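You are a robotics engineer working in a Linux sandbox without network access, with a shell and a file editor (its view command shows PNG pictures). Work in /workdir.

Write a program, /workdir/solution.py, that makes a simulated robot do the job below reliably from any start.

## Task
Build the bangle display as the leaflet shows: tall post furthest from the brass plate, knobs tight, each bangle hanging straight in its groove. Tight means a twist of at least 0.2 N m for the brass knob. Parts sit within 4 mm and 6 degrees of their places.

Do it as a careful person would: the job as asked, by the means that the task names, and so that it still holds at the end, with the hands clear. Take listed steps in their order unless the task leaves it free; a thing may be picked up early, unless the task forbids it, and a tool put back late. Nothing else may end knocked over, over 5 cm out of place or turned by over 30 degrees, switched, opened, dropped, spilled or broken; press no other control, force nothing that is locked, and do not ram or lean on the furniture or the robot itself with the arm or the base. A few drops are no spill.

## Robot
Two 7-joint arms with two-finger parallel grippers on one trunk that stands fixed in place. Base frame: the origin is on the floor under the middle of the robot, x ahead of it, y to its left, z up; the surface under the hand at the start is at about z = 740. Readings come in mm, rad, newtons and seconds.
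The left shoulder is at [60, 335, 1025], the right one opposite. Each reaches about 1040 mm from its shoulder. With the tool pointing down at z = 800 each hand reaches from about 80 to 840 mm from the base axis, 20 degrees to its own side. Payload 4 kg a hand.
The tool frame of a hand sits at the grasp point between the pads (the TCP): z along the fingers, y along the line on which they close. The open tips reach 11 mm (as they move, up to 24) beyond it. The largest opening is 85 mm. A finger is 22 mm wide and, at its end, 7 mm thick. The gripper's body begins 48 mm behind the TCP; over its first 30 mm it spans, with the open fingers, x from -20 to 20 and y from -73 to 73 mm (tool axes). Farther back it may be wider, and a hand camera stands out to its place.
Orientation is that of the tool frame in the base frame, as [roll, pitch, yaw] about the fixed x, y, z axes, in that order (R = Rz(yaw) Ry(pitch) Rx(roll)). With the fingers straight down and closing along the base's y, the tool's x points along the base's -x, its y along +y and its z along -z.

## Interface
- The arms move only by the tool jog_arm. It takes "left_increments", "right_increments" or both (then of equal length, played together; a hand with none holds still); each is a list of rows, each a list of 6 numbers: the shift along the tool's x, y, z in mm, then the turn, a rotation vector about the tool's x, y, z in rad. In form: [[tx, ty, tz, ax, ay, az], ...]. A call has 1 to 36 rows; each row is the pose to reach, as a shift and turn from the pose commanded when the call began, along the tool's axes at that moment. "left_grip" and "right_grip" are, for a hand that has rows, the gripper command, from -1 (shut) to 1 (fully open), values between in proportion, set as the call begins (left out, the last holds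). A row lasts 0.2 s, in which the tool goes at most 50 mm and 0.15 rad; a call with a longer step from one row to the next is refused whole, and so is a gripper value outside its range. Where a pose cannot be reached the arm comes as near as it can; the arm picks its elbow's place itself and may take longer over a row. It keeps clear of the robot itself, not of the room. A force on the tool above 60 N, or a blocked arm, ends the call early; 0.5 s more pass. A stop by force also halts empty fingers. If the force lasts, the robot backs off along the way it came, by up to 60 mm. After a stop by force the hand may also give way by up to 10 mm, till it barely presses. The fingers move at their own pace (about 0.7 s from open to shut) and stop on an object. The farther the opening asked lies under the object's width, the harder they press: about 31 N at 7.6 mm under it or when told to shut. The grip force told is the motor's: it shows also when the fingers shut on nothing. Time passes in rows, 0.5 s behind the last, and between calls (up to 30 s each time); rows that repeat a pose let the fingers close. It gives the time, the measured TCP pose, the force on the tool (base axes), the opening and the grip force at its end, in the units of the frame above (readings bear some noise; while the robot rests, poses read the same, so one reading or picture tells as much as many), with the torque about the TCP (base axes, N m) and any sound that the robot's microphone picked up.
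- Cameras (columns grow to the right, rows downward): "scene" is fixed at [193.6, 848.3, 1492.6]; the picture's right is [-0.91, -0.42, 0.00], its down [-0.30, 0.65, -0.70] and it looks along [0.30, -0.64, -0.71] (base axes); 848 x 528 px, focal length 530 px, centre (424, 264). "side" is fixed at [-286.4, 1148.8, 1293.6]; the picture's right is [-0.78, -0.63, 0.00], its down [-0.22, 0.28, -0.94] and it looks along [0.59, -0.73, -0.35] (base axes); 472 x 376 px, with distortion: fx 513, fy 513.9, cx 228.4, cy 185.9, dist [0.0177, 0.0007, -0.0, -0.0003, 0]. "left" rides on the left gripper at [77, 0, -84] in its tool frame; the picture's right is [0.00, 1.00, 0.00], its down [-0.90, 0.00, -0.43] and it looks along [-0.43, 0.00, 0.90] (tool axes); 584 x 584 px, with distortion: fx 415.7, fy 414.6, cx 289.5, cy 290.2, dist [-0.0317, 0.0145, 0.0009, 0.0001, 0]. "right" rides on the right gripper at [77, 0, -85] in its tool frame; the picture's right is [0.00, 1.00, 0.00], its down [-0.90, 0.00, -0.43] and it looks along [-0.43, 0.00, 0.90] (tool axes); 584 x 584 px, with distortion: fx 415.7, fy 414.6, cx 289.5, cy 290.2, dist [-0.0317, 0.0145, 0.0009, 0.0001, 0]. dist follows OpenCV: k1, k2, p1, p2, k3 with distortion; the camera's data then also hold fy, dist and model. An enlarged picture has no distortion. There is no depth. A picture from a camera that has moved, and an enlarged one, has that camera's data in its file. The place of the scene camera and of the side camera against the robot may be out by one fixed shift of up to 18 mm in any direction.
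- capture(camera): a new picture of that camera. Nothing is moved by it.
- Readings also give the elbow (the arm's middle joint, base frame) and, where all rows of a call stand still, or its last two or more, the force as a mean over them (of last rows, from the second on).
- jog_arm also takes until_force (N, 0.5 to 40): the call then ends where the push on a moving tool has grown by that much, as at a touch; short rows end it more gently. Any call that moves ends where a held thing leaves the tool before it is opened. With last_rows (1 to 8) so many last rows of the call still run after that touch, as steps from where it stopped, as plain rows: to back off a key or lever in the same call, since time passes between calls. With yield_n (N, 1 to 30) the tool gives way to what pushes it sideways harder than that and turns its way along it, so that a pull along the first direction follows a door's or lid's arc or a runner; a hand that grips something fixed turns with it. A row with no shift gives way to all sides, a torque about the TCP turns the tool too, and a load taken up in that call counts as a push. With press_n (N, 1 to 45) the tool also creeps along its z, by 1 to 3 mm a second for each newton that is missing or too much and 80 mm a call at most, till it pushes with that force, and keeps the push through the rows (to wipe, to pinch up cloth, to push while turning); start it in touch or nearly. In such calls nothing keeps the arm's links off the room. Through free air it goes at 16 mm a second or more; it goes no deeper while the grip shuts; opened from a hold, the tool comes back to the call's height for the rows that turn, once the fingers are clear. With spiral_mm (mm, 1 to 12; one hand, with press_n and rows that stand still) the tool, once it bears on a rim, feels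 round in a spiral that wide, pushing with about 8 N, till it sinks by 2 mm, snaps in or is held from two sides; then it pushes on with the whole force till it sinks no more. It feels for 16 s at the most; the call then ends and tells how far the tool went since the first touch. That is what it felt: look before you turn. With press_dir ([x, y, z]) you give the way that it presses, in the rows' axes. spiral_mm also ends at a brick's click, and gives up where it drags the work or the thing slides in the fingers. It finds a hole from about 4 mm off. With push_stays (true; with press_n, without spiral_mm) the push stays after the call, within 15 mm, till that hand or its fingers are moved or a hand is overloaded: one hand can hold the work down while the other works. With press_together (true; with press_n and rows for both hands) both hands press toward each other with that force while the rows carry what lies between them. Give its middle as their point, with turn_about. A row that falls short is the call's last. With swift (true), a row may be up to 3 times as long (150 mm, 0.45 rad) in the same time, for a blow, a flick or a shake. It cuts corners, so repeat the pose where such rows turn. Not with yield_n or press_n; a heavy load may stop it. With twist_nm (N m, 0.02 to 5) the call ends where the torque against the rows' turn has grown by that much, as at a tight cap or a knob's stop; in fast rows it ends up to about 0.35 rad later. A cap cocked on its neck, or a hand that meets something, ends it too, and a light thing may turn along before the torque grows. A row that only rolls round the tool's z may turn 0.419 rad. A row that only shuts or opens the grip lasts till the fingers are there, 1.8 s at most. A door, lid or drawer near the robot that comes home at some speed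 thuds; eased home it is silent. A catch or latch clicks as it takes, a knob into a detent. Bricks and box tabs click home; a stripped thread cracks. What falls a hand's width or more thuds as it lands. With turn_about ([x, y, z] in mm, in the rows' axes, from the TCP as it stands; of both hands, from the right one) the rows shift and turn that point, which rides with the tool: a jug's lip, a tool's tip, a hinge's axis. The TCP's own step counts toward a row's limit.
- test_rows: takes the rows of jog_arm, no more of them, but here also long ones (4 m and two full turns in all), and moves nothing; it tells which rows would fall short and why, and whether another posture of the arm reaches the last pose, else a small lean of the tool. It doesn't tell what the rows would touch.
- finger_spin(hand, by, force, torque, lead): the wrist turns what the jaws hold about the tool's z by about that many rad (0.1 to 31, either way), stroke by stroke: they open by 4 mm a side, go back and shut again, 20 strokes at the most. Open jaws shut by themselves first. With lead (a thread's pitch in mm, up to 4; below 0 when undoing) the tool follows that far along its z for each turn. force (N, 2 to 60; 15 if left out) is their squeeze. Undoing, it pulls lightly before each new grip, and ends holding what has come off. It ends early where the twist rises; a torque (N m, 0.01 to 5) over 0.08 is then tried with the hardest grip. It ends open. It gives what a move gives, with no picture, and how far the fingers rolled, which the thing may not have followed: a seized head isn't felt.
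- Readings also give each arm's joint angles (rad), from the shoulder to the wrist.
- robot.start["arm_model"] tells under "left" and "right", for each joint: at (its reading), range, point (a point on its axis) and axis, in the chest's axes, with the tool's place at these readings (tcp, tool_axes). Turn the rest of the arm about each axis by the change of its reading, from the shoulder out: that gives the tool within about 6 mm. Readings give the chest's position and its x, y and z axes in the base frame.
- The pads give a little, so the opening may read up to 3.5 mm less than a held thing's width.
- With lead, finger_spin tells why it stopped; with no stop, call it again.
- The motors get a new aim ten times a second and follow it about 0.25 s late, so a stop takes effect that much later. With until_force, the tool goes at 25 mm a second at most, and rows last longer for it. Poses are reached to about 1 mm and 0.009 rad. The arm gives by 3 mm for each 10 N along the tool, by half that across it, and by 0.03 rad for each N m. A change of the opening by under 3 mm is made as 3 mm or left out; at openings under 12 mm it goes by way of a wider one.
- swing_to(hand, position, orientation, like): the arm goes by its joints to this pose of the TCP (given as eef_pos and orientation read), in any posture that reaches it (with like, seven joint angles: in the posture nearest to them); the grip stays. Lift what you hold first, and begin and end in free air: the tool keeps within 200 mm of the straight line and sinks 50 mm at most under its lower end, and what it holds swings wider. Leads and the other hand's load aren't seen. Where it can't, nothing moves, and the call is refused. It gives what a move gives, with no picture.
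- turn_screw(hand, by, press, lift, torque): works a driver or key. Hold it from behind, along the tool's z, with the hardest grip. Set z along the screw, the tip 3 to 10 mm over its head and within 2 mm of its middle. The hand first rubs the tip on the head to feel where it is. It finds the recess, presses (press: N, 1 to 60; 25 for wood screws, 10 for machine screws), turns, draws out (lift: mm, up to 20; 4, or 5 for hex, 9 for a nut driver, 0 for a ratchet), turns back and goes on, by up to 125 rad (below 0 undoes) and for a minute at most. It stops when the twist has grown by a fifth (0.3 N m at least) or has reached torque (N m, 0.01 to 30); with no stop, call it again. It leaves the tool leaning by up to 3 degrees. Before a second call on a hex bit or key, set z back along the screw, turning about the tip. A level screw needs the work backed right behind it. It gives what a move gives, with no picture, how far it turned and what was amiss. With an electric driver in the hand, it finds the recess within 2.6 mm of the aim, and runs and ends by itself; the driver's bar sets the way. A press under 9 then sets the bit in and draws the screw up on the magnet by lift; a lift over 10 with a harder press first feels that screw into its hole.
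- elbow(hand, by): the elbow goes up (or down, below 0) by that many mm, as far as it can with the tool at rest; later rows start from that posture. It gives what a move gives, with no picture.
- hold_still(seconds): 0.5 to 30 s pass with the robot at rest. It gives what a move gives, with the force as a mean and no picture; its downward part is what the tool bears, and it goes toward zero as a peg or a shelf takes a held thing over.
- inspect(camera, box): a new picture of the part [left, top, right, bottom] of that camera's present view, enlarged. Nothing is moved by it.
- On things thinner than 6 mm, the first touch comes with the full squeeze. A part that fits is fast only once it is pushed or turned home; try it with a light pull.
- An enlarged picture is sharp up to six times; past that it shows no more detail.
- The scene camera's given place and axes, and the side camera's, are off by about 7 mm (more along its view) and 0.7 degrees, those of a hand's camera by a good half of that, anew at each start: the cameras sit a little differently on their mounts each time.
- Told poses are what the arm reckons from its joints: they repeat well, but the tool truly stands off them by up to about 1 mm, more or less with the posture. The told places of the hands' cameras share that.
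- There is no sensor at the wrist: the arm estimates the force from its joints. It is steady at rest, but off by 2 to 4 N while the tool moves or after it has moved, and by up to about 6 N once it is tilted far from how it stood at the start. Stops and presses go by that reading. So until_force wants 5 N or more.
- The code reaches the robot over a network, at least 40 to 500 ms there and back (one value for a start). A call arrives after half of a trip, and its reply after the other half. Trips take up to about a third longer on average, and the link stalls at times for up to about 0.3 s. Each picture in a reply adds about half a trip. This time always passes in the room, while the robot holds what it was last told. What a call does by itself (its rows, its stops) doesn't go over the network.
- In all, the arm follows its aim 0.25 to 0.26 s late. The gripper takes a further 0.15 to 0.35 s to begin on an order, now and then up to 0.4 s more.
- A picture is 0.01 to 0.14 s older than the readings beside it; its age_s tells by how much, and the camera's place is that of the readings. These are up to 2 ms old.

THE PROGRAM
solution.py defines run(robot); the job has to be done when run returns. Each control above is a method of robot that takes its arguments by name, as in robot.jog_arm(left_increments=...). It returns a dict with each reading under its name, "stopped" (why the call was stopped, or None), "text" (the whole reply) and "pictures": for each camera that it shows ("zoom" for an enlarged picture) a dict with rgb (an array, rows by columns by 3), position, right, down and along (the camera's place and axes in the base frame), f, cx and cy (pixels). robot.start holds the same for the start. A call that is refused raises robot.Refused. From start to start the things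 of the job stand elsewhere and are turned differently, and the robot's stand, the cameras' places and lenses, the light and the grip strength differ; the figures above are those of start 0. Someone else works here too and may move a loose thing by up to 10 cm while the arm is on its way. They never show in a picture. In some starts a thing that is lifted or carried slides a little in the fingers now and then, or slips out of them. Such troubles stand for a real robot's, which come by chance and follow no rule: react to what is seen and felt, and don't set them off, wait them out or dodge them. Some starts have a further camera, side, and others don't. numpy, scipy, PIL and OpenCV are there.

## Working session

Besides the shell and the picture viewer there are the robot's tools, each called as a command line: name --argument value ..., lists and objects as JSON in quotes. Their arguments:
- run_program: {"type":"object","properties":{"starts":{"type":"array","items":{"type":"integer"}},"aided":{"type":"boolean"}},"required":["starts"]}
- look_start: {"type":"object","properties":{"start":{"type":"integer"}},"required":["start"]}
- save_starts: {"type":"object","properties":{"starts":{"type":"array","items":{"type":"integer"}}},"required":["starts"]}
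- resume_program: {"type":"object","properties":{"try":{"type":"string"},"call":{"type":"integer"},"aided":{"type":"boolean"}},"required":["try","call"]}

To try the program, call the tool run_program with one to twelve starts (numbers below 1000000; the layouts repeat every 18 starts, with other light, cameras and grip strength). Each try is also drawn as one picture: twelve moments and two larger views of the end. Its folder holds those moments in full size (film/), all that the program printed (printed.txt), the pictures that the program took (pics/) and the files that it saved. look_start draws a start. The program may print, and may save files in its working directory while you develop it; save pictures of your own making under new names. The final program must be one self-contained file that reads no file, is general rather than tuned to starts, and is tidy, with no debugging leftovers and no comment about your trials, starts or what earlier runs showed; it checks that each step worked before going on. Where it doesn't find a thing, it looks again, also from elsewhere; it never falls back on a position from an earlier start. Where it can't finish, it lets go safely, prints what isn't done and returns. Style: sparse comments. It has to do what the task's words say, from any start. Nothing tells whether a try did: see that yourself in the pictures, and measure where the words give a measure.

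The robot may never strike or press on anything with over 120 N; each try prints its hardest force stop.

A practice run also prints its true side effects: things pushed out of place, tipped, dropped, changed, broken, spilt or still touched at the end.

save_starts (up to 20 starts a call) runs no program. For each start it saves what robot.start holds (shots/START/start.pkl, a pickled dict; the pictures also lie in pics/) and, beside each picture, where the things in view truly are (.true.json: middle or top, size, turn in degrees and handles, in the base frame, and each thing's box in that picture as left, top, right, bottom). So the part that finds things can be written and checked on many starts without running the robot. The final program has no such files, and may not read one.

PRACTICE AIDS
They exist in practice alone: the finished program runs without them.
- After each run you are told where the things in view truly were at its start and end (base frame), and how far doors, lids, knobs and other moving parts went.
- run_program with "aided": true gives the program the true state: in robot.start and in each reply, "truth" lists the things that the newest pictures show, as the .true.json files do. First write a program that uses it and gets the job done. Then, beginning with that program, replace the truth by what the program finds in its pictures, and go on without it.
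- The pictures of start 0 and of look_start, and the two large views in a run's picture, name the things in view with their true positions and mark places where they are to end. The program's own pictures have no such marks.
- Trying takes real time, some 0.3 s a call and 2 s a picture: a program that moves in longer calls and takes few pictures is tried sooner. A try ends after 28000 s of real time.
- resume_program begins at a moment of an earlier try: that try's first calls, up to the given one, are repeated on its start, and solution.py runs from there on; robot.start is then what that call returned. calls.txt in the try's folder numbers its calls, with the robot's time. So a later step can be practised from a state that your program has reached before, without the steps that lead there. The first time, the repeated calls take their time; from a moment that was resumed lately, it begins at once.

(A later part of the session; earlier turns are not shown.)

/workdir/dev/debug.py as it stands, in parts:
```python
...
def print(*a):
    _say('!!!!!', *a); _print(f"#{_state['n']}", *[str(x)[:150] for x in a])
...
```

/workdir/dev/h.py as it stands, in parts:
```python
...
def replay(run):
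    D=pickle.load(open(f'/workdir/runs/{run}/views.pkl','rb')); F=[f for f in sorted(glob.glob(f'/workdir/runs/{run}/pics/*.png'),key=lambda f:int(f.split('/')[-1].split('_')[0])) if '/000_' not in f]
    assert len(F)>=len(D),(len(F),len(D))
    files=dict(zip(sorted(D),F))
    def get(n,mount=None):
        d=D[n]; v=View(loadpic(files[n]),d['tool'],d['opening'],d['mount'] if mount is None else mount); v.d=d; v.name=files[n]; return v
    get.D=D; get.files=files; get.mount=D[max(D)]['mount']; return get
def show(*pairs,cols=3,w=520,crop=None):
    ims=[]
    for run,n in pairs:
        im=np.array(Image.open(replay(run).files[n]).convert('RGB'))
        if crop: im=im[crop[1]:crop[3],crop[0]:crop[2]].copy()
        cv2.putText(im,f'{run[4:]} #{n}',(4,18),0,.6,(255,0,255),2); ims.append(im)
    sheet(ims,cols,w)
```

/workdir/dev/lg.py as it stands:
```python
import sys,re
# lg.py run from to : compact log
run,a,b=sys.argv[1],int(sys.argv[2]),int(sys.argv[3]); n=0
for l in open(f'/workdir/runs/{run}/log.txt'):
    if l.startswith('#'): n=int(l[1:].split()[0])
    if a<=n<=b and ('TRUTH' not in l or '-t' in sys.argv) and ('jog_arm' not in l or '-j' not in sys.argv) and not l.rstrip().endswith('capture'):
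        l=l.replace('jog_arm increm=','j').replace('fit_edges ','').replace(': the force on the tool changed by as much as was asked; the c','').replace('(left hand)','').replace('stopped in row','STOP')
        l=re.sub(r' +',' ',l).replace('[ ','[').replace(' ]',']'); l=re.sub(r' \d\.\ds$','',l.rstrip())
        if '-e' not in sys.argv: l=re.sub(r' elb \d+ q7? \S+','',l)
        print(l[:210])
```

run_program --starts '[72,73,74,75,76,77,78,79,80,81]' --aided true

```text
start 72: the program ran to its end; ended at 2940 s after 1498 calls; force stops 0; side effects: bangle red on the floor; picture: runs/017_start72/film.png
truly, at the start (base frame, mm): display plinth middle [450.0, 183.0, 755.0], turned -68.0 degrees; short post middle [351.0, 404.0, 828.0], turned -89.0 degrees; velvet bar middle [425.0, 554.0, 764.0], turned 1.0 degrees; green chunky bangle middle [368.0, -141.0, 786.0], turned -92.0 degrees; green chunky bangle middle [471.0, -177.0, 786.0], turned -92.0 degrees; blue chunky bangle middle [475.0, -81.0, 786.0], turned -92.0 degrees; blue chunky bangle middle [372.0, -47.0, 786.0], turned -92.0 degrees; purple chunky bangle middle [366.0, -205.0, 786.0], turned -92.0 degrees; purple chunky bangle middle [473.0, -114.0, 786.0], turned -92.0 degrees; tall post middle [501.0, 405.0, 873.0], turned -89.0 degrees; velvet bar middle [426.0, 479.0, 764.0], turned 1.0 degrees; red chunky bangle middle [371.0, -79.0, 786.0], turned -92.0 degrees; red chunky bangle middle [470.0, -209.0, 786.0], turned -92.0 degrees; orange chunky bangle middle [472.0, -146.0, 786.0], turned -92.0 degrees; orange chunky bangle middle [367.0, -173.0, 786.0], turned -92.0 degrees; yellow chunky bangle middle [476.0, -49.0, 786.0], turned -92.0 degrees
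truly, at the end (base frame, mm): display plinth middle [450.0, 183.0, 755.0], turned -68.0 degrees; short post middle [406.0, 165.0, 827.0], turned -68.0 degrees; velvet bar middle [494.0, 201.0, 967.0], turned -68.0 degrees; green chunky bangle middle [389.0, 206.0, 862.0], turned -69.0 degrees; green chunky bangle middle [422.0, 125.0, 862.0], turned -68.0 degrees; blue chunky bangle middle [475.0, -79.0, 786.0], turned -92.0 degrees; blue chunky bangle middle [372.0, -45.0, 786.0], turned -93.0 degrees; purple chunky bangle middle [366.0, -202.0, 786.0], turned -93.0 degrees; purple chunky bangle middle [474.0, -113.0, 786.0], turned -93.0 degrees; tall post middle [494.0, 201.0, 872.0], turned 112.0 degrees; velvet bar middle [405.0, 165.0, 877.0], turned -68.0 degrees; red chunky bangle middle [511.0, 159.0, 952.0], turned -68.0 degrees; red chunky bangle middle [235.0, 277.0, 5.0], turned 30.0 degrees; orange chunky bangle middle [472.0, -145.0, 786.0], turned -92.0 degrees; orange chunky bangle middle [367.0, -170.0, 786.0], turned -93.0 degrees; yellow chunky bangle middle [476.0, -47.0, 786.0], turned -92.0 degrees
#46 the tall post: induced drop
#97 the tall post: induced drop
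#356 the short bar: induced drop
#420 the short knob: induced drop
#442 the short knob: the fingers met something at the knob
#466 the short knob: induced drop
#515 the short knob: the fingers met something at the knob
#642 the green bangle at the right: induced drop
#689 the red bangle at the right: induced drop
#710 the red bangle at the right: there is no clear way for the hand
#745 the red bangle at the right: it slipped out of the fingers
#864 the red bangle at the left: no red bangle is in sight
#957 the red bangle at the left: no red bangle is in sight
#1044 the red bangle at the left: no red bangle is in sight
#1136 the red bangle at the left: no red bangle is in sight
#1227 the red bangle at the left: no red bangle is in sight
#1318 the red bangle at the left: no red bangle is in sight
#1407 the red bangle at the left: no red bangle is in sight
#1497 the red bangle at the left: no red bangle is in sight
#1498 Not done: the red bangle at the left

start 73: the program ran to its end; ended at 430 s after 201 calls; force stops 0; side effects: none; picture: runs/017_start73/film.png
truly, at the start (base frame, mm): display plinth middle [579.0, 141.0, 755.0], turned -82.0 degrees; short post middle [415.0, 367.0, 828.0], turned -95.0 degrees; velvet bar middle [554.0, 494.0, 764.0], turned 174.0 degrees; green chunky bangle middle [456.0, -185.0, 786.0], turned -85.0 degrees; green chunky bangle middle [563.0, -209.0, 786.0], turned -85.0 degrees; blue chunky bangle middle [555.0, -113.0, 786.0], turned -85.0 degrees; blue chunky bangle middle [449.0, -90.0, 786.0], turned -85.0 degrees; purple chunky bangle middle [461.0, -249.0, 786.0], turned -85.0 degrees; purple chunky bangle middle [558.0, -146.0, 786.0], turned -85.0 degrees; tall post middle [564.0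, 353.0, 873.0], turned -95.0 degrees; velvet bar middle [497.0, 434.0, 764.0], turned -5.0 degrees; red chunky bangle middle [451.0, -122.0, 786.0], turned -85.0 degrees; red chunky bangle middle [565.0, -240.0, 786.0], turned -85.0 degrees; orange chunky bangle middle [560.0, -178.0, 786.0], turned -85.0 degrees; orange chunky bangle middle [459.0, -217.0, 786.0], turned -85.0 degrees; yellow chunky bangle middle [553.0, -81.0, 786.0], turned -85.0 degrees
truly, at the end (base frame, mm): display plinth middle [579.0, 141.0, 755.0], turned -82.0 degrees; short post middle [532.0, 135.0, 827.0], turned -82.0 degrees; velvet bar middle [554.0, 494.0, 764.0], turned 174.0 degrees; green chunky bangle middle [456.0, -185.0, 786.0], turned -85.0 degrees; green chunky bangle middle [563.0, -209.0, 786.0], turned -85.0 degrees; blue chunky bangle middle [555.0, -113.0, 786.0], turned -85.0 degrees; blue chunky bangle middle [449.0, -91.0, 786.0], turned -85.0 degrees; purple chunky bangle middle [461.0, -249.0, 786.0], turned -85.0 degrees; purple chunky bangle middle [558.0, -146.0, 786.0], turned -85.0 degrees; tall post middle [569.0, 45.0, 781.0], turned -4.0 degrees; velvet bar middle [497.0, 434.0, 764.0], turned -5.0 degrees; red chunky bangle middle [452.0, -122.0, 786.0], turned -85.0 degrees; red chunky bangle middle [565.0, -240.0, 786.0], turned -85.0 degrees; orange chunky bangle middle [560.0, -178.0, 786.0], turned -85.0 degrees; orange chunky bangle middle [459.0, -217.0, 786.0], turned -85.0 degrees; yellow chunky bangle middle [553.0, -84.0, 786.0], turned -85.0 degrees
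#40 the tall post: it slipped out of the fingers
#65 the tall post: induced drop
#115 the tall post: induced drop
#135 the tall post: the arm fell short of its goal
#149 the tall post: the arm fell short of its goal
#163 the tall post: the arm fell short of its goal
#186 the tall post: the arm fell short of its goal
#200 the tall post: the arm fell short of its goal
#201 Not done: the tall post, the short bar, the tall bar, the short knob, the tall knob, the green bangle at the right, the green bangle at the left, the

start 74: the program ran to its end; ended at 3545 s after 1733 calls; force stops 0; side effects: none; picture: runs/017_start74/film.png
truly, at the start (base frame, mm): display plinth middle [528.0, 122.0, 755.0], turned -94.0 degrees; short post middle [348.0, 417.0, 828.0], turned -99.0 degrees; velvet bar middle [445.0, 554.0, 764.0], turned -9.0 degrees; green chunky bangle middle [402.0, -152.0, 786.0], turned -91.0 degrees; green chunky bangle middle [506.0, -185.0, 786.0], turned -91.0 degrees; blue chunky bangle middle [507.0, -89.0, 786.0], turned -91.0 degrees; blue chunky bangle middle [403.0, -57.0, 786.0], turned -91.0 degrees; purple chunky bangle middle [402.0, -216.0, 786.0], turned -91.0 degrees; purple chunky bangle middle [507.0, -123.0, 786.0], turned -91.0 degrees; tall post middle [497.0, 395.0, 873.0], turned -99.0 degrees; velvet bar middle [434.0, 480.0, 764.0], turned -9.0 degrees; red chunky bangle middle [403.0, -89.0, 786.0], turned -91.0 degrees; red chunky bangle middle [506.0, -217.0, 786.0], turned -91.0 degrees; orange chunky bangle middle [506.0, -155.0, 786.0], turned -91.0 degrees; orange chunky bangle middle [402.0, -184.0, 786.0], turned -91.0 degrees; yellow chunky bangle middle [507.0, -57.0, 786.0], turned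 -91.0 degrees
truly, at the end (base frame, mm): display plinth middle [528.0, 122.0, 755.0], turned -94.0 degrees; short post middle [344.0, 391.0, 837.0], turned -98.0 degrees; velvet bar middle [445.0, 554.0, 764.0], turned -9.0 degrees; green chunky bangle middle [402.0, -152.0, 786.0], turned -91.0 degrees; green chunky bangle middle [506.0, -185.0, 786.0], turned -91.0 degrees; blue chunky bangle middle [507.0, -89.0, 786.0], turned -91.0 degrees; blue chunky bangle middle [403.0, -57.0, 786.0], turned -91.0 degrees; purple chunky bangle middle [402.0, -216.0, 786.0], turned -91.0 degrees; purple chunky bangle middle [507.0, -123.0, 786.0], turned -91.0 degrees; tall post middle [497.0, 395.0, 873.0], turned -99.0 degrees; velvet bar middle [434.0, 480.0, 764.0], turned -9.0 degrees; red chunky bangle middle [403.0, -89.0, 786.0], turned -91.0 degrees; red chunky bangle middle [506.0, -217.0, 786.0], turned -91.0 degrees; orange chunky bangle middle [506.0, -155.0, 786.0], turned -91.0 degrees; orange chunky bangle middle [402.0, -184.0, 786.0], turned -91.0 degrees; yellow chunky bangle middle [507.0, -57.0, 786.0], turned -91.0 degrees
#25 the short post: induced drop
#176 the short post: the arm fell short of its goal
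#488 the short post: no short post is in sight
#795 the short post: no short post is in sight
#913 the short post: the arm fell short of its goal
#1172 the short post: the arm fell short of its goal
#1404 the short post: the arm fell short of its goal
#1732 the short post: no short post is in sight
#1733 Not done: the short post, the tall post, the short bar, the tall bar, the short knob, the tall knob, the green bangle at the right, the green bangle a

start 75: the program ran to its end; ended at 1073 s after 462 calls; force stops 0; side effects: none; picture: runs/017_start75/film.png
truly, at the start (base frame, mm): display plinth middle [569.0, 134.0, 755.0], turned -97.0 degrees; short post middle [427.0, 351.0, 828.0], turned -84.0 degrees; velvet bar middle [469.0, 528.0, 764.0], turned 23.0 degrees; green chunky bangle middle [472.0, -202.0, 786.0], turned -90.0 degrees; green chunky bangle middle [576.0, -234.0, 786.0], turned -90.0 degrees; blue chunky bangle middle [576.0, -138.0, 786.0], turned -90.0 degrees; blue chunky bangle middle [473.0, -107.0, 786.0], turned -90.0 degrees; purple chunky bangle middle [472.0, -266.0, 786.0], turned -90.0 degrees; purple chunky bangle middle [576.0, -172.0, 786.0], turned -90.0 degrees; tall post middle [577.0, 366.0, 873.0], turned -84.0 degrees; velvet bar middle [494.0, 433.0, 764.0], turned 6.0 degrees; red chunky bangle middle [472.0, -139.0, 786.0], turned -90.0 degrees; red chunky bangle middle [576.0, -266.0, 786.0], turned -90.0 degrees; orange chunky bangle middle [576.0, -204.0, 786.0], turned -90.0 degrees; orange chunky bangle middle [472.0, -234.0, 786.0], turned -90.0 degrees; yellow chunky bangle middle [577.0, -106.0, 786.0], turned -90.0 degrees
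truly, at the end (base frame, mm): display plinth middle [569.0, 134.0, 755.0], turned -97.0 degrees; short post middle [589.0, 49.0, 781.0], turned 30.0 degrees; velvet bar middle [469.0, 528.0, 764.0], turned 23.0 degrees; green chunky bangle middle [472.0, -202.0, 786.0], turned -90.0 degrees; green chunky bangle middle [576.0, -234.0, 786.0], turned -90.0 degrees; blue chunky bangle middle [576.0, -138.0, 786.0], turned -90.0 degrees; blue chunky bangle middle [473.0, -107.0, 786.0], turned -90.0 degrees; purple chunky bangle middle [472.0, -266.0, 786.0], turned -90.0 degrees; purple chunky bangle middle [576.0, -172.0, 786.0], turned -90.0 degrees; tall post middle [577.0, 366.0, 873.0], turned -84.0 degrees; velvet bar middle [494.0, 433.0, 764.0], turned 6.0 degrees; red chunky bangle middle [472.0, -139.0, 786.0], turned -90.0 degrees; red chunky bangle middle [576.0, -266.0, 786.0], turned -90.0 degrees; orange chunky bangle middle [576.0, -204.0, 786.0], turned -90.0 degrees; orange chunky bangle middle [472.0, -234.0, 786.0], turned -90.0 degrees; yellow chunky bangle middle [577.0, -106.0, 786.0], turned -90.0 degrees
#24 the short post: induced drop
#93 the short post: the arm fell short of its goal
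#132 the short post: the arm fell short of its goal
#261 the short post: the arm fell short of its goal
#343 the short post: the arm fell short of its goal
#374 the short post: the arm fell short of its goal
#418 the short post: the arm fell short of its goal
#461 the short post: the arm fell short of its goal
#462 Not done: the short post, the tall post, the short bar, the tall bar, the short knob, the tall knob, the green bangle at the right, the green bangle a

start 76: the program ran to its end; ended at 845 s after 465 calls; force stops 0; side effects: none; picture: runs/017_start76/film.png
truly, at the start (base frame, mm): display plinth middle [470.0, 173.0, 755.0], turned -83.0 degrees; short post middle [330.0, 357.0, 828.0], turned -89.0 degrees; velvet bar middle [402.0, 509.0, 764.0], turned 1.0 degrees; green chunky bangle middle [389.0, -180.0, 786.0], turned -99.0 degrees; green chunky bangle middle [487.0, -227.0, 786.0], turned -99.0 degrees; blue chunky bangle middle [502.0, -132.0, 786.0], turned -99.0 degrees; blue chunky bangle middle [403.0, -87.0, 786.0], turned -99.0 degrees; purple chunky bangle middle [380.0, -243.0, 786.0], turned -99.0 degrees; purple chunky bangle middle [497.0, -165.0, 786.0], turned -99.0 degrees; tall post middle [480.0, 360.0, 873.0], turned -89.0 degrees; velvet bar middle [381.0, 443.0, 764.0], turned 2.0 degrees; red chunky bangle middle [398.0, -118.0, 786.0], turned -99.0 degrees; red chunky bangle middle [483.0, -259.0, 786.0], turned -99.0 degrees; orange chunky bangle middle [492.0, -197.0, 786.0], turned -99.0 degrees; orange chunky bangle middle [384.0, -212.0, 786.0], turned -99.0 degrees; yellow chunky bangle middle [506.0, -101.0, 786.0], turned -99.0 degrees
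truly, at the end (base frame, mm): display plinth middle [470.0, 173.0, 755.0], turned -83.0 degrees; short post middle [422.0, 167.0, 827.0], turned -83.0 degrees; velvet bar middle [422.0, 167.0, 877.0], turned -84.0 degrees; green chunky bangle middle [389.0, -180.0, 786.0], turned -99.0 degrees; green chunky bangle middle [487.0, -227.0, 786.0], turned -99.0 degrees; blue chunky bangle middle [502.0, -132.0, 786.0], turned -99.0 degrees; blue chunky bangle middle [403.0, -87.0, 786.0], turned -99.0 degrees; purple chunky bangle middle [380.0, -243.0, 786.0], turned -99.0 degrees; purple chunky bangle middle [497.0, -165.0, 786.0], turned -99.0 degrees; tall post middle [517.0, 179.0, 872.0], turned -83.0 degrees; velvet bar middle [517.0, 179.0, 967.0], turned -83.0 degrees; red chunky bangle middle [398.0, -118.0, 786.0], turned -99.0 degrees; red chunky bangle middle [483.0, -259.0, 786.0], turned -99.0 degrees; orange chunky bangle middle [492.0, -197.0, 786.0], turned -99.0 degrees; orange chunky bangle middle [384.0, -212.0, 786.0], turned -99.0 degrees; yellow chunky bangle middle [506.0, -101.0, 786.0], turned -99.0 degrees
#24 the short post: induced drop
#59 the short post: induced drop
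#123 the short bar: induced drop
#183 the short knob: induced drop
#201 the short knob: induced drop
#276 the short knob: the hand has no room at the knob
#318 the short knob: the fingers met something at the knob
#354 the short knob: the hand has no room at the knob
#388 the short knob: the hand has no room at the knob
#429 the short knob: the fingers met something at the knob
#464 the short knob: the hand has no room at the knob
#465 Not done: the short knob, the tall knob, the green bangle at the right, the green bangle at the left, the red bangle at the right, the red bangle at t

start 77: the program ran to its end; ended at 1513 s after 763 calls; force stops 0; side effects: none; picture: runs/017_start77/film.png
truly, at the start (base frame, mm): display plinth middle [477.0, 149.0, 755.0], turned -101.0 degrees; short post middle [314.0, 382.0, 828.0], turned -98.0 degrees; velvet bar middle [379.0, 569.0, 762.0], turned -30.0 degrees; green chunky bangle middle [400.0, -133.0, 786.0], turned -90.0 degrees; green chunky bangle middle [503.0, -165.0, 786.0], turned -90.0 degrees; blue chunky bangle middle [504.0, -69.0, 786.0], turned -90.0 degrees; blue chunky bangle middle [400.0, -38.0, 786.0], turned -90.0 degrees; purple chunky bangle middle [399.0, -197.0, 786.0], turned -90.0 degrees; purple chunky bangle middle [504.0, -102.0, 786.0], turned -90.0 degrees; tall post middle [463.0, 362.0, 873.0], turned -98.0 degrees; velvet bar middle [394.0, 425.0, 764.0], turned 173.0 degrees; red chunky bangle middle [400.0, -70.0, 786.0], turned -90.0 degrees; red chunky bangle middle [503.0, -197.0, 786.0], turned -90.0 degrees; orange chunky bangle middle [504.0, -134.0, 786.0], turned -90.0 degrees; orange chunky bangle middle [399.0, -165.0, 786.0], turned -90.0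 degrees; yellow chunky bangle middle [504.0, -37.0, 786.0], turned -90.0 degrees
truly, at the end (base frame, mm): display plinth middle [477.0, 149.0, 755.0], turned -101.0 degrees; short post middle [429.0, 158.0, 827.0], turned -101.0 degrees; velvet bar middle [429.0, 158.0, 877.0], turned -101.0 degrees; green chunky bangle middle [400.0, -133.0, 786.0], turned -90.0 degrees; green chunky bangle middle [503.0, -165.0, 786.0], turned -90.0 degrees; blue chunky bangle middle [504.0, -69.0, 786.0], turned -90.0 degrees; blue chunky bangle middle [400.0, -38.0, 786.0], turned -90.0 degrees; purple chunky bangle middle [399.0, -197.0, 786.0], turned -90.0 degrees; purple chunky bangle middle [504.0, -102.0, 786.0], turned -90.0 degrees; tall post middle [524.0, 140.0, 872.0], turned 80.0 degrees; velvet bar middle [524.0, 141.0, 967.0], turned 80.0 degrees; red chunky bangle middle [400.0, -70.0, 786.0], turned -90.0 degrees; red chunky bangle middle [503.0, -197.0, 786.0], turned -90.0 degrees; orange chunky bangle middle [504.0, -134.0, 786.0], turned -90.0 degrees; orange chunky bangle middle [399.0, -165.0, 786.0], turned -90.0 degrees; yellow chunky bangle middle [504.0, -40.0, 786.0], turned -90.0 degrees
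#42 the tall post: induced drop
#66 the tall post: induced drop
#136 the short bar: induced drop
#203 the short knob: induced drop
#294 the short knob: induced drop
#438 the short knob: it slipped out of the fingers
#463 the short knob: it slipped out of the fingers
#574 the short knob: it slipped out of the fingers
#676 the tall knob: the hand has no room at the knob
#697 the tall knob: the fingers met something at the knob
#712 the tall knob: the hand has no room at the knob
#730 the tall knob: the arm fell short of its goal
#738 the tall knob: the arm fell short of its goal
#746 the tall knob: the arm fell short of its goal
#754 the tall knob: the arm fell short of its goal
#762 the tall knob: the arm fell short of its goal
#763 Not done: the tall knob, the green bangle at the right, the green bangle at the left, the red bangle at the right, the red bangle at the left

start 78: the program ran to its end; ended at 767 s after 340 calls; force stops 0; side effects: none; picture: runs/017_start78/film.png
truly, at the start (base frame, mm): display plinth middle [620.0, 161.0, 755.0], turned -106.0 degrees; short post middle [520.0, 374.0, 828.0], turned -77.0 degrees; velvet bar middle [560.0, 537.0, 764.0], turned 13.0 degrees; green chunky bangle middle [534.0, -133.0, 786.0], turned -92.0 degrees; green chunky bangle middle [636.0, -169.0, 786.0], turned -92.0 degrees; blue chunky bangle middle [639.0, -73.0, 786.0], turned -92.0 degrees; blue chunky bangle middle [536.0, -39.0, 786.0], turned -92.0 degrees; purple chunky bangle middle [532.0, -197.0, 786.0], turned -92.0 degrees; purple chunky bangle middle [638.0, -106.0, 786.0], turned -92.0 degrees; tall post middle [667.0, 407.0, 873.0], turned -77.0 degrees; velvet bar middle [577.0, 463.0, 764.0], turned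 13.0 degrees; red chunky bangle middle [535.0, -71.0, 786.0], turned -92.0 degrees; red chunky bangle middle [635.0, -201.0, 786.0], turned -92.0 degrees; orange chunky bangle middle [637.0, -138.0, 786.0], turned -92.0 degrees; orange chunky bangle middle [533.0, -165.0, 786.0], turned -92.0 degrees; yellow chunky bangle middle [640.0, -41.0, 786.0], turned -92.0 degrees
truly, at the end (base frame, mm): display plinth middle [620.0, 161.0, 755.0], turned -106.0 degrees; short post middle [583.0, 253.0, 781.0], turned -125.0 degrees; velvet bar middle [560.0, 537.0, 764.0], turned 13.0 degrees; green chunky bangle middle [534.0, -133.0, 786.0], turned -92.0 degrees; green chunky bangle middle [636.0, -169.0, 786.0], turned -92.0 degrees; blue chunky bangle middle [639.0, -73.0, 786.0], turned -92.0 degrees; blue chunky bangle middle [536.0, -39.0, 786.0], turned -92.0 degrees; purple chunky bangle middle [532.0, -197.0, 786.0], turned -92.0 degrees; purple chunky bangle middle [638.0, -106.0, 786.0], turned -92.0 degrees; tall post middle [667.0, 407.0, 873.0], turned -77.0 degrees; velvet bar middle [577.0, 463.0, 764.0], turned 13.0 degrees; red chunky bangle middle [535.0, -71.0, 786.0], turned -92.0 degrees; red chunky bangle middle [635.0, -201.0, 786.0], turned -92.0 degrees; orange chunky bangle middle [637.0, -138.0, 786.0], turned -92.0 degrees; orange chunky bangle middle [533.0, -165.0, 786.0], turned -92.0 degrees; yellow chunky bangle middle [640.0, -41.0, 786.0], turned -92.0 degrees
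#24 the short post: induced drop
#49 the short post: induced drop
#136 the short post: the arm fell short of its goal
#171 the short post: the arm fell short of its goal
#222 the short post: the arm fell short of its goal
#256 the short post: the arm fell short of its goal
#305 the short post: the arm fell short of its goal
#339 the short post: the arm fell short of its goal
#340 Not done: the short post, the tall post, the short bar, the tall bar, the short knob, the tall knob, the green bangle at the right, the green bangle a

start 79: the program ran to its end; ended at 712 s after 306 calls; force stops 0; side effects: display short knob on the floor; picture: runs/017_start79/film.png
truly, at the start (base frame, mm): display plinth middle [491.0, 145.0, 755.0], turned -107.0 degrees; short post middle [356.0, 395.0, 828.0], turned -89.0 degrees; velvet bar middle [484.0, 593.0, 761.0], turned 172.0 degrees; green chunky bangle middle [389.0, -148.0, 786.0], turned -91.0 degrees; green chunky bangle middle [492.0, -182.0, 786.0], turned -91.0 degrees; blue chunky bangle middle [494.0, -86.0, 786.0], turned -91.0 degrees; blue chunky bangle middle [391.0, -54.0, 786.0], turned -91.0 degrees; purple chunky bangle middle [388.0, -212.0, 786.0], turned -91.0 degrees; purple chunky bangle middle [493.0, -119.0, 786.0], turned -91.0 degrees; tall post middle [506.0, 398.0, 873.0], turned -89.0 degrees; velvet bar middle [429.0, 471.0, 764.0], turned 1.0 degrees; red chunky bangle middle [390.0, -86.0, 786.0], turned -91.0 degrees; red chunky bangle middle [492.0, -214.0, 786.0], turned -91.0 degrees; orange chunky bangle middle [493.0, -151.0, 786.0], turned -91.0 degrees; orange chunky bangle middle [388.0, -180.0, 786.0], turned -91.0 degrees; yellow chunky bangle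 middle [495.0, -54.0, 786.0], turned -91.0 degrees
truly, at the end (base frame, mm): display plinth middle [491.0, 145.0, 755.0], turned -107.0 degrees; short post middle [445.0, 159.0, 827.0], turned -107.0 degrees; velvet bar middle [537.0, 132.0, 967.0], turned 73.0 degrees; green chunky bangle middle [389.0, -148.0, 786.0], turned -91.0 degrees; green chunky bangle middle [492.0, -182.0, 786.0], turned -91.0 degrees; blue chunky bangle middle [494.0, -86.0, 786.0], turned -91.0 degrees; blue chunky bangle middle [391.0, -54.0, 786.0], turned -91.0 degrees; purple chunky bangle middle [388.0, -212.0, 786.0], turned -91.0 degrees; purple chunky bangle middle [493.0, -119.0, 786.0], turned -91.0 degrees; tall post middle [537.0, 132.0, 872.0], turned 163.0 degrees; velvet bar middle [445.0, 159.0, 877.0], turned -110.0 degrees; red chunky bangle middle [390.0, -86.0, 786.0], turned -91.0 degrees; red chunky bangle middle [492.0, -214.0, 786.0], turned -91.0 degrees; orange chunky bangle middle [493.0, -151.0, 786.0], turned -91.0 degrees; orange chunky bangle middle [388.0, -180.0, 786.0], turned -91.0 degrees; yellow chunky bangle middle [495.0, -54.0, 786.0], turned -91.0 degrees
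#45 the tall post: induced drop
#121 the tall post: induced drop
#173 the short bar: induced drop
#240 the short knob: induced drop
#267 the short knob: induced drop
#303 the short knob: there is no clear way for the hand
#303 the short knob: there is no clear way for the hand
#303 the short knob: there is no clear way for the hand
#303 the short knob: there is no clear way for the hand
#303 the short knob: there is no clear way for the hand
#303 the short knob: there is no clear way for the hand
#303 there is no clear way for the hand
#306 Not done: the short knob, the tall knob, the green bangle at the right, the green bangle at the left, the red bangle at the right, the red bangle at t

start 80: the program ran to its end; ended at 1369 s after 598 calls; force stops 0; side effects: none; picture: runs/017_start80/film.png
truly, at the start (base frame, mm): display plinth middle [591.0, 103.0, 755.0], turned -95.0 degrees; short post middle [420.0, 308.0, 828.0], turned -95.0 degrees; velvet bar middle [507.0, 452.0, 764.0], turned -5.0 degrees; green chunky bangle middle [422.0, -246.0, 786.0], turned -78.0 degrees; green chunky bangle middle [531.0, -255.0, 786.0], turned -78.0 degrees; blue chunky bangle middle [511.0, -161.0, 786.0], turned -78.0 degrees; blue chunky bangle middle [403.0, -153.0, 786.0], turned -78.0 degrees; purple chunky bangle middle [436.0, -308.0, 786.0], turned -78.0 degrees; purple chunky bangle middle [518.0, -194.0, 786.0], turned -78.0 degrees; tall post middle [570.0, 296.0, 873.0], turned -95.0 degrees; velvet bar middle [501.0, 377.0, 764.0], turned -5.0 degrees; red chunky bangle middle [409.0, -185.0, 786.0], turned -78.0 degrees; red chunky bangle middle [538.0, -287.0, 786.0], turned -78.0 degrees; orange chunky bangle middle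 [524.0, -225.0, 786.0], turned -78.0 degrees; orange chunky bangle middle [429.0, -277.0, 786.0], turned -78.0 degrees; yellow chunky bangle middle [504.0, -130.0, 786.0], turned -78.0 degrees
truly, at the end (base frame, mm): display plinth middle [591.0, 103.0, 755.0], turned -95.0 degrees; short post middle [597.0, 39.0, 781.0], turned -67.0 degrees; velvet bar middle [507.0, 452.0, 764.0], turned -5.0 degrees; green chunky bangle middle [422.0, -246.0, 786.0], turned -78.0 degrees; green chunky bangle middle [531.0, -255.0, 786.0], turned -78.0 degrees; blue chunky bangle middle [511.0, -161.0, 786.0], turned -78.0 degrees; blue chunky bangle middle [403.0, -153.0, 786.0], turned -78.0 degrees; purple chunky bangle middle [436.0, -308.0, 786.0], turned -78.0 degrees; purple chunky bangle middle [518.0, -194.0, 786.0], turned -78.0 degrees; tall post middle [639.0, 98.0, 872.0], turned -95.0 degrees; velvet bar middle [501.0, 377.0, 764.0], turned -5.0 degrees; red chunky bangle middle [409.0, -185.0, 786.0], turned -78.0 degrees; red chunky bangle middle [538.0, -287.0, 786.0], turned -78.0 degrees; orange chunky bangle middle [524.0, -225.0, 786.0], turned -78.0 degrees; orange chunky bangle middle [429.0, -277.0, 786.0], turned -78.0 degrees; yellow chunky bangle middle [504.0, -130.0, 786.0], turned -78.0 degrees
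#24 the short post: induced drop
#46 the short post: it slipped out of the fingers
#189 the short post: the hand has no room at the short post
#316 the short post: the arm fell short of its goal
#367 the short post: induced drop
#481 the short post: the arm fell short of its goal
#541 the short post: the arm fell short of its goal
#597 the short post: the arm fell short of its goal
#598 Not done: the short post, the short bar, the tall bar, the short knob, the tall knob, the green bangle at the right, the green bangle at the left, the

start 81: the program ran to its end; ended at 2083 s after 1021 calls; force stops 0; side effects: none; picture: runs/017_start81/film.png
truly, at the start (base frame, mm): display plinth middle [488.0, 207.0, 755.0], turned -104.0 degrees; short post middle [414.0, 399.0, 828.0], turned -86.0 degrees; velvet bar middle [479.0, 553.0, 764.0], turned 4.0 degrees; green chunky bangle middle [410.0, -127.0, 786.0], turned -92.0 degrees; green chunky bangle middle [513.0, -162.0, 786.0], turned -92.0 degrees; blue chunky bangle middle [516.0, -66.0, 786.0], turned -92.0 degrees; blue chunky bangle middle [413.0, -32.0, 786.0], turned -92.0 degrees; purple chunky bangle middle [408.0, -191.0, 786.0], turned -92.0 degrees; purple chunky bangle middle [515.0, -99.0, 786.0], turned -92.0 degrees; tall post middle [564.0, 409.0, 873.0], turned -86.0 degrees; velvet bar middle [484.0, 479.0, 764.0], turned 4.0 degrees; red chunky bangle middle [412.0, -64.0, 786.0], turned -92.0 degrees; red chunky bangle middle [512.0, -194.0, 786.0], turned -92.0 degrees; orange chunky bangle middle [514.0, -131.0, 786.0], turned -92.0 degrees; orange chunky bangle middle [409.0, -159.0, 786.0], turned -92.0 degrees; yellow chunky bangle middle [517.0, -34.0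, 786.0], turned -92.0 degrees
truly, at the end (base frame, mm): display plinth middle [488.0, 207.0, 755.0], turned -104.0 degrees; short post middle [441.0, 219.0, 827.0], turned -104.0 degrees; velvet bar middle [441.0, 218.0, 877.0], turned -104.0 degrees; green chunky bangle middle [420.0, -140.0, 796.0], turned -91.0 degrees; green chunky bangle middle [431.0, 175.0, 862.0], turned -104.0 degrees; blue chunky bangle middle [516.0, -65.0, 786.0], turned -92.0 degrees; blue chunky bangle middle [413.0, -33.0, 786.0], turned -92.0 degrees; purple chunky bangle middle [408.0, -190.0, 786.0], turned -92.0 degrees; purple chunky bangle middle [515.0, -99.0, 786.0], turned -92.0 degrees; tall post middle [535.0, 195.0, 872.0], turned -104.0 degrees; velvet bar middle [535.0, 195.0, 967.0], turned -102.0 degrees; red chunky bangle middle [412.0, -64.0, 786.0], turned -92.0 degrees; red chunky bangle middle [512.0, -193.0, 786.0], turned -92.0 degrees; orange chunky bangle middle [514.0, -131.0, 786.0], turned -92.0 degrees; orange chunky bangle middle [409.0, -160.0, 786.0], turned -92.0 degrees; yellow chunky bangle middle [517.0, -33.0, 786.0], turned -92.0 degrees
#45 the tall post: induced drop
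#69 the tall post: induced drop
#184 the short bar: induced drop
#248 the short knob: induced drop
#394 the short knob: the knob cannot be brought into a good grip
#542 the short knob: the knob cannot be brought into a good grip
#632 the short knob: the fingers missed the knob
#771 the short knob: the knob cannot be brought into a good grip
#861 the short knob: induced drop
#929 the green bangle at the right: induced drop
#954 the green bangle at the left: the fingers met something at the green bangle
#961 the green bangle at the left: the green bangle is not where it was
#970 the green bangle at the left: the hand has no room at the green bangle
#980 the green bangle at the left: the green bangle is not where it was
#991 the green bangle at the left: the green bangle is not where it was
#1002 the green bangle at the left: the green bangle is not where it was
#1010 the green bangle at the left: the hand has no room at the green bangle
#1020 the green bangle at the left: the green bangle is not where it was
#1021 Not done: the green bangle at the left, the red bangle at the right, the red bangle at the left
```

```bash
cd /workdir/dev; python3 lg.py 017_start73 116 149 -e | cut -c1-190
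```

```text
#116 242.0 j1 grip=-0.22 -> [560. 49.9 969.5] yaw 239 lean 45 off [0.3 0.1 -0.3] F [0. 0.3 -1.1] o 32.8 elb 1272 q 1.2,0.9,0.8,1.1,0.2,1.4,-1.7
#117 243.8 j5 -> [560.2 50.4 1070.8] yaw 239 lean 45 off [0.2 0.5 0.8] F [-0.3 0.4 -2.1] o 32.8 elb 1299 q 1.2,0.8,0.8,0.9,0.2,1.6,-1.6
#118 247.1 j13 -> [624.7 70.9 1054.3] yaw 200 lean 5 off [0.2 -0.1 -0.1] F [0.5 0.5 0.1] o 32.8 elb 1328 q 0.6,0.8,0.4,0.7,-0.2,1.6,-0.7
#119 248.8 j1 grip=1.0 -> [624.6 70.9 1054.6] yaw 200 lean 5 off [0.1 -0.1 0.2] F [0.6 0.3 -0.1] o 85.2 elb 1328 q 0.6,0.8,0.4,0.7,-0.2,1.6,-0.7
#121 253.3 j17 -> [558. -23.7 1054.9] yaw 90 lean 5 off [-0.4 -0.2 0.5] F [0.3 1.9 0.1] o 85.2 elb 1336 q 0.6,0.7,-0.1,0.7,-0.0,1.6,1.0
 search wood 1.25@564,-73 1.03@570,-31 0.99@567,-52 0.93@585,-100 0.89@507,149
 search wood 1.25@558,-73 1.06@567,-49 1.04@573,-22 0.99@585,-100 0.89@621,23
 search wood 1.27@558,-76 1.08@567,-55 0.92@579,-100 0.91@573,-16 0.90@675,68
 search wood 1.39@609,-53 1.39@561,148 1.27@494,140 1.23@614,148 1.22@579,130
 cand tall post q 0.51 [581.4 -98.8 843.7] z [-0.8 -0.2 10.] x [9.9 1. 0.8] 0.51 0.40 0.10
 cand tall post q 0.53 [567.8 -72.2 858.3] z [0.1 -0.4 10.] x [9.9 1.3 -0.1] 0.53 0.30 0.18
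 cand tall post q 0.43 [580.9 -97.5 858.3] z [-0.8 -0.3 10.] x [9.6 2.5 0.9] 0.43 0.23 0.18
 cand tall post q 0.49 [586. -100.9 879.] z [-0.4 0.1 10.] x [4.8 8.8 0.1] 0.49 0.38 0.17
 cand tall post q 0.49 [569.9 54.4 772.] z [-0.6 -9.8 1.8] x [0.5 -1.8 -9.8] 0.49 0.39 0.37
#123 264.7 j13 -> [472.4 -109. 1098.1] yaw 21 lean 5 off [-0.2 0.2 0.1] F [0.4 2. -0.2] o 85.2 elb 1332 q 0.8,0.8,-0.2,0.6,0.2,1.8,1.9
#125 264.7 inspect box=[49, 0, 527, 477]
#126 271.2 j23 -> [578.3 -80.7 1118.2] yaw 141 lean 15 off [-0.4 0.3 -0.2] F [0.1 0. -0.1] o 85.2 elb 1343 q 0.7,0.7,0.0,0.6,-0.0,1.5,0.0
#128 271.2 inspect box=[57, 35, 521, 500]
#129 277.6 j23 -> [583.3 28.4 1098.2] yaw 261 lean 5 off [0. -0.3 0.2] F [0.8 -0.2 0.7] o 85.2 elb 1328 q 0.6,0.8,0.3,0.6,-0.3,1.8,-1.8
#131 277.6 inspect box=[51, 0, 527, 476]
 STUDY tall post q 0.17 [569.9 -82.5 857.6] z [0.1 -0.7 10.] x [9.9 1.1 -0.] 0.17 0.15 0.13
#132 282.2 j22 -> [558.8 -9. 1097.3] yaw 204 lean 5 off [37.3 65.3 -0.7] F [-0.3 1.6 0.7] o 85.2 elb 1277 q 0.6,0.9,-0.1,0.2,0.0,2.1,-1.0
#133 283.2 j16 -> [560.3 -9.2 1095.5] yaw 201 lean 5 off [74.7 124.9 12.2] F [-0.4 1.1 1.3] o 85.2 elb 1276 q 0.6,0.9,-0.1,0.2,0.0,2.1,-1.0
#134 284.8 j22 -> [549.2 -23.6 1093.8] yaw 179 lean 4 off [53.2 93.1 8.8] F [0.2 0.5 0.9] o 85.2 elb 1276 q 0.6,0.9,-0.1,0.2,0.1,2.1,-0.6
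#135 285.9 j5 -> [553.6 -21.2 1091.4] yaw 172 lean 4 off [68. 112.9 8.1] F [-0.5 0.7 -1.2] o 85.2 elb 1274 q 0.6,0.9,-0.1,0.2,0.1,2.0,-0.5
!!!!! the tall post: the arm fell short of its goal
===== the tall post
#136 287.3 j3 -> [553.9 -20.9 1140.4] yaw 172 lean 8 off [0.3 0.3 0.4] F [1.3 0.4 -0.5] o 85.2 elb 1352 q 0.6,0.7,-0.1,0.6,0.0,1.7,-0.5
#137 288.6 swing_to positi=[510.07420184489695, 6.406103486954643, 1156.7312845741421] like=[0.5903903499464959, 0.5467500000000001, -0.04725, 0.7675, 0.0075, 1.7237500000000001, -0.3615] or
#138 290.1 swing_to positi=[463.34643192202134, 37.90973838331355, 1167.4187800407115] like=[0.6017806998929918, 0.41450000000000004, -0.0315, 0.9450000000000001, 0.005, 1.7125, -0.241] orie
#139 291.4 swing_to positi=[414.4087265154586, 72.50473009067429, 1171.717473623283] like=[0.6131710498394877, 0.28225, -0.01575, 1.1225, 0.0024999999999999996, 1.70125, -0.1205] orient=[3.1
#140 292.8 swing_to positi=[363.74376905306497, 109.29645450166899, 1169.301849372387] like=[0.6245613997859836, 0.15, 0.0, 1.3, 0.0, 1.69, 0.0] orient=[3.1415778343627765, -0.00166236234576
#141 295.7 j11 -> [624.4 70.1 1054.5] yaw 200 lean 5 off [-0.1 -0.9 0.1] F [0.6 2.2 0.3] o 85.2 elb 1328 q 0.5,0.8,0.2,0.7,-0.1,1.6,-0.7
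#143 300.2 j17 -> [557.8 -24.7 1054.8] yaw 90 lean 5 off [-0.6 -1.2 0.4] F [-0.6 1. -0.2] o 85.2 elb 1332 q 0.5,0.8,-0.2,0.7,0.1,1.6,0.9
 search wood 1.21@564,-73 1.06@567,-52 1.03@570,-31 0.94@585,-100 0.90@561,-166
 search wood 1.31@564,-76 1.07@567,-52 1.01@573,-22 0.99@585,-100 0.87@714,221
 search wood 1.24@558,-76 1.08@567,-52 0.92@672,68 0.92@573,-22 0.89@582,-118
 search wood 1.38@574,157 1.32@609,-53 1.25@494,140 1.22@579,130 1.21@700,158
 cand tall post q 0.43 [582.4 -97.6 844.4] z [-1. -0.3 9.9] x [9.8 1.6 1.1] 0.43 0.35 0.29
 cand tall post q 0.41 [572.8 -83.1 859.2] z [-0.2 -0.5 10.] x [9. 4.4 0.4] 0.41 0.30 0.25
 cand tall post q 0.40 [569.6 56.3 794.] z [-0.6 -10. -0.2] x [-0.1 0.2 -10.] 0.40 0.37 0.36
#145 311.0 j13 -> [485.8 -134. 1083.7] yaw 20 lean 5 off [-0.9 -0.9 -0.4] F [-0.2 1.7 0.] o 85.2 elb 1294 q 0.8,0.9,-0.3,0.4,0.3,1.9,1.9
#147 311.0 inspect box=[48, 0, 526, 478]
#148 313.8 j23 -> [501.3 -129.6 1084.1] yaw 38 lean 2 off [-91.9 -23.1 -20.4] F [0.9 1.2 1.] o 85.2 elb 1245 q 0.8,1.0,-0.3,0.1,0.3,2.1,1.7
#149 314.9 j19 -> [502.1 -129.3 1084.] yaw 39 lean 2 off [-91.1 -22.8 -20.5] F [1.5 1.3 1.5] o 85.2 elb 1241 q 0.8,1.0,-0.3,0.0,0.3,2.1,1.7
!!!!! the tall post: the arm fell short of its goal
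===== the tall post
```

```bash
cd /workdir/dev; python3 lg.py 017_start75 20 135 -j | cut -c1-150 | head -70; python3 -c "
from h import *
show(('017_start73',120),('017_start73',122),('017_start75',27),('017_start75',29),('017_start74',28),('017_start74',30),cols=3,w=520)" || python3 -c "
from h import *
for r in ('017_start75','017_start74'): print(sorted(replay(r).D)[:20])"
```

```text
DROPPED short post [483. 242.8 1005.3]
!!!!! the short post: induced drop
===== the short post
 NOTE tall post [518.5 173.8] 0.73 0.47 0.47 0.38 0.37 0.36 | (577.3 367.2 749.8) yaw 6.0 tilt 0.1
 NOTE knob [518.5 173.8] 0.64 0.59 | (524.3 361.8 769.7) yaw 0.0 tilt 0.0 | (480.4 357.4 769.6) yaw 0.0 tilt 0.0
 search wood 1.04@501,18 1.04@660,243 0.97@411,186 0.94@660,222 0.90@735,249
 search wood 1.03@492,27 0.98@660,243 0.95@513,18 0.92@423,189 0.91@546,177
 search wood 1.10@660,240 1.08@501,21 0.94@690,393 0.89@522,18 0.88@546,168
 search wood 1.64@424,200 1.40@447,203 1.35@398,189 1.23@499,115 1.21@502,136
 cand short post q 0.78 [354.4 184.4 747.1] z [-9.8 -2. 0.1] x [-0.2 0.8 -10.] 0.78 0.74 0.74
 cand short post q 0.43 [371.6 187.5 751.4] z [-9.7 -2. 1.5] x [-1.5 -0. -9.9] 0.43 0.31 0.29
 cand short post q 0.40 [344.9 181.3 750.5] z [-9.8 -1.1 -1.9] x [2.2 -5.9 -7.8] 0.40 0.37 0.34
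 cand short post q 0.49 [507. 194.3 773.4] z [0.9 10. -0.3] x [-4.3 0.1 -9.] 0.49 0.37 0.29
 cand short post q 0.46 [507. 195.5 769.5] z [0.9 10. -0.1] x [-4.7 0.3 -8.8] 0.46 0.44 0.27
#34 69.9 inspect box=[123, 113, 451, 440]
#37 75.4 inspect box=[124, 114, 451, 441]
#40 81.0 inspect box=[122, 115, 449, 442]
 STUDY short post q 0.75 [355.8 184.3 748.9] z [-9.8 -2. -0.] x [0. 0. -10.] 0.75 0.55 0.54
 AIM short post [355.8 184.3 748.9] z [-9.8 -2. -0.] x [0. 0. -10.] grip 5 tool [352.5 183.6 767.7] [-3.3 -0.7 -9.4]
 search wood 1.02@630,28 0.99@624,-167 0.96@759,223 0.96@507,-158 0.94@627,7
 search wood 1.00@504,-155 0.99@762,229 0.99@747,256 0.95@624,-158 0.94@630,34
 search wood 1.09@621,-167 1.07@744,247 0.97@501,-149 0.95@750,208 0.94@627,37
 search wood 1.46@754,176 1.28@494,122 1.27@515,172 1.25@492,102 1.22@507,154
 cand short post q 0.43 [503.1 195.7 763.5] z [1.1 9.9 0.4] x [-4. 0.8 -9.1] 0.43 0.42 0.36
#61 137.4 inspect box=[124, 114, 451, 441]
#64 142.4 inspect box=[123, 114, 450, 441]
#67 147.5 inspect box=[123, 115, 451, 442]
 STUDY short post q 0.44 [506.7 194.2 767.4] z [0.9 10. 0.3] x [-9.8 0.8 1.7] 0.44 0.39 0.33
 search wood 1.03@624,-170 1.01@630,28 0.99@492,-158 0.99@759,259 0.94@627,7
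 search wood 1.06@759,250 1.00@504,-155 0.97@762,229 0.96@630,34 0.95@624,-173
 search wood 1.05@744,247 1.03@621,-167 0.97@747,220 0.94@627,37 0.93@513,-149
 search wood 1.43@754,176 1.28@494,122 1.27@515,172 1.25@492,102 1.23@497,143
 cand short post q 0.41 [748.3 227.9 832.6] z [-0.8 0.5 10.] x [8. 6. 0.4] 0.41 0.33 0.29
 cand short post q 0.43 [502.6 197.8 759.3] z [1.1 9.9 0.4] x [-2.1 0.7 -9.8] 0.43 0.41 0.35
#75 165.3 inspect box=[124, 114, 451, 441]
#78 170.4 inspect box=[123, 112, 451, 440]
#80 178.0 elbow by=56.73 -> [485.7 269.5 1049.5] yaw 283 lean 5 off [-0.9 0.7 -0.7] F [1. -1.8 -0.2] o 85.3
#82 178.0 inspect box=[124, 114, 451, 441]
 STUDY short post q 0.33 [508. 197.5 762.1] z [1.1 9.9 -0.2] x [-7.6 0.7 -6.5] 0.33 0.28 0.27
#86 187.9 inspect box=[91, 60, 482, 451]
#89 204.1 elbow by=133.26 -> [752.7 227. 1043.5] yaw 171 lean 15 off [-0.4 -0.1 0.3] F [1.6 -0.6 -0.5] o 85.3
#91 204.1 inspect box=[80, 74, 493, 487]
!!!!! the short post: the arm fell short of its goal
===== the short post
#96 222.0 swing_to positi=[665.3853925537107, 338.56963121308263, 1160.8359164215128] like=[0.23386256982960976, 0.70125, 1.0785, 0.7150000000000001, 
#97 223.8 swing_to positi=[593.8273666557811, 338.1863369369214, 1163.5133526477857] like=[0.17272513965921954, 0.5175000000000001, 0.719, 0.91, -0.62
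#98 225.5 swing_to positi=[512.843028136944, 321.1620213704585, 1164.1912278959612] like=[0.11158770948882929, 0.33375, 0.35949999999999993, 1.105, -0
#99 227.3 swing_to positi=[434.90559137225944, 310.1638139841358, 1169.0535369067888] like=[0.05045027931843906, 0.15, 0.0, 1.3, 0.0, 1.69, 0.0] orien
 search wood 1.04@624,-170 0.99@630,31 0.99@759,259 0.98@492,-158 0.95@759,223
 search wood 1.01@624,-164 1.00@759,250 1.00@762,229 0.98@507,-152 0.94@627,31
 search wood 1.09@744,244 0.99@621,-161 0.97@624,-140 0.96@501,-149 0.94@627,37
 search wood 1.40@754,176 1.29@489,126 1.27@515,172 1.25@626,-113 1.25@497,104
 cand short post q 0.45 [502.6 195.6 761.3] z [1.3 9.9 0.9] x [-3.8 1.4 -9.1] 0.45 0.34 0.32
#106 242.2 inspect box=[122, 112, 451, 440]
#109 247.3 inspect box=[126, 112, 454, 440]
#112 252.3 inspect box=[122, 116, 449, 443]
 STUDY short post q 0.37 [504.8 196.6 759.3] z [1.1 9.9 0.6] x [-9.9 1.1 -0.7] 0.37 0.33 0.30
 search wood 1.30@627,-170 1.22@627,-146 1.12@627,-122 1.06@747,232 1.04@630,19
 search wood 1.28@624,-164 1.21@624,-137 1.13@738,256 1.12@624,-116 1.02@759,250
 search wood 1.32@624,-161 1.26@624,-140 1.18@624,-116 1.06@738,244 0.99@501,-149
 search wood 1.44@739,194 1.34@748,161 1.30@500,125 1.26@510,177 1.25@497,104
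 cand short post q 0.41 [767. 246.5 820.3] z [0.2 0.3 10.] x [4.7 8.8 -0.4] 0.41 0.30 0.29
 cand short post q 0.40 [751.6 261.9 798.1] z [0.9 9.4 -3.4] x [-8.4 -1.2 -5.3] 0.40 0.32 0.25
 cand short post q 0.41 [506.5 194.2 770.3] z [0.9 10. 0.] x [-4.5 0.4 -8.9] 0.41 0.41 0.29
#120 270.4 inspect box=[109, 97, 462, 450]
#123 276.4 inspect box=[113, 97, 465, 449]
#126 282.3 inspect box=[111, 99, 463, 451]
 STUDY short post q 0.44 [505.4 194.8 763.8] z [1.1 9.9 0.8] x [-9.9 1. 1.3] 0.44 0.40 0.35
#130 292.5 inspect box=[93, 68, 480, 455]
!!!!! the short post: the arm fell short of its goal
[4, 6, 9, 11, 13, 15, 18, 29, 31, 33, 34, 36, 37, 39, 40, 56, 58, 60, 61, 63]
[4, 6, 9, 11, 13, 15, 18, 30, 32, 34, 35, 37, 38, 40, 41, 44, 45, 47, 48, 50]Traceback (most recent call last):
  File "<string>", line 3, in <module>
    show(('017_start73',120),('017_start73',122),('017_start75',27),('017_start75',29),('017_start74',28),('017_start74',30),cols=3,w=520)
    ~~~~^^^^^^^^^^^^^^^^^^^^^^^^^^^^^^^^^^^^^^^^^^^^^^^^^^^^^^^^^^^^^^^^^^^^^^^^^^^^^^^^^^^^^^^^^^^^^^^^^^^^^^^^^^^^^^^^^^^^^^^^^^^^^^^^^^
  File "/workdir/dev/h.py", line 53, in show
    im=np.array(Image.open(replay(run).files[n]).convert('RGB'))
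                           ~~~~~~~~~~~~~~~~~^^^
KeyError: 27
```

```bash
cd /workdir/dev; python3 -c "
from h import *
show(('017_start73',120),('017_start73',122),('017_start75',56),('017_start75',58),('017_start74',30),('017_start74',32),cols=3,w=560)"
```

```text
(no output)
```

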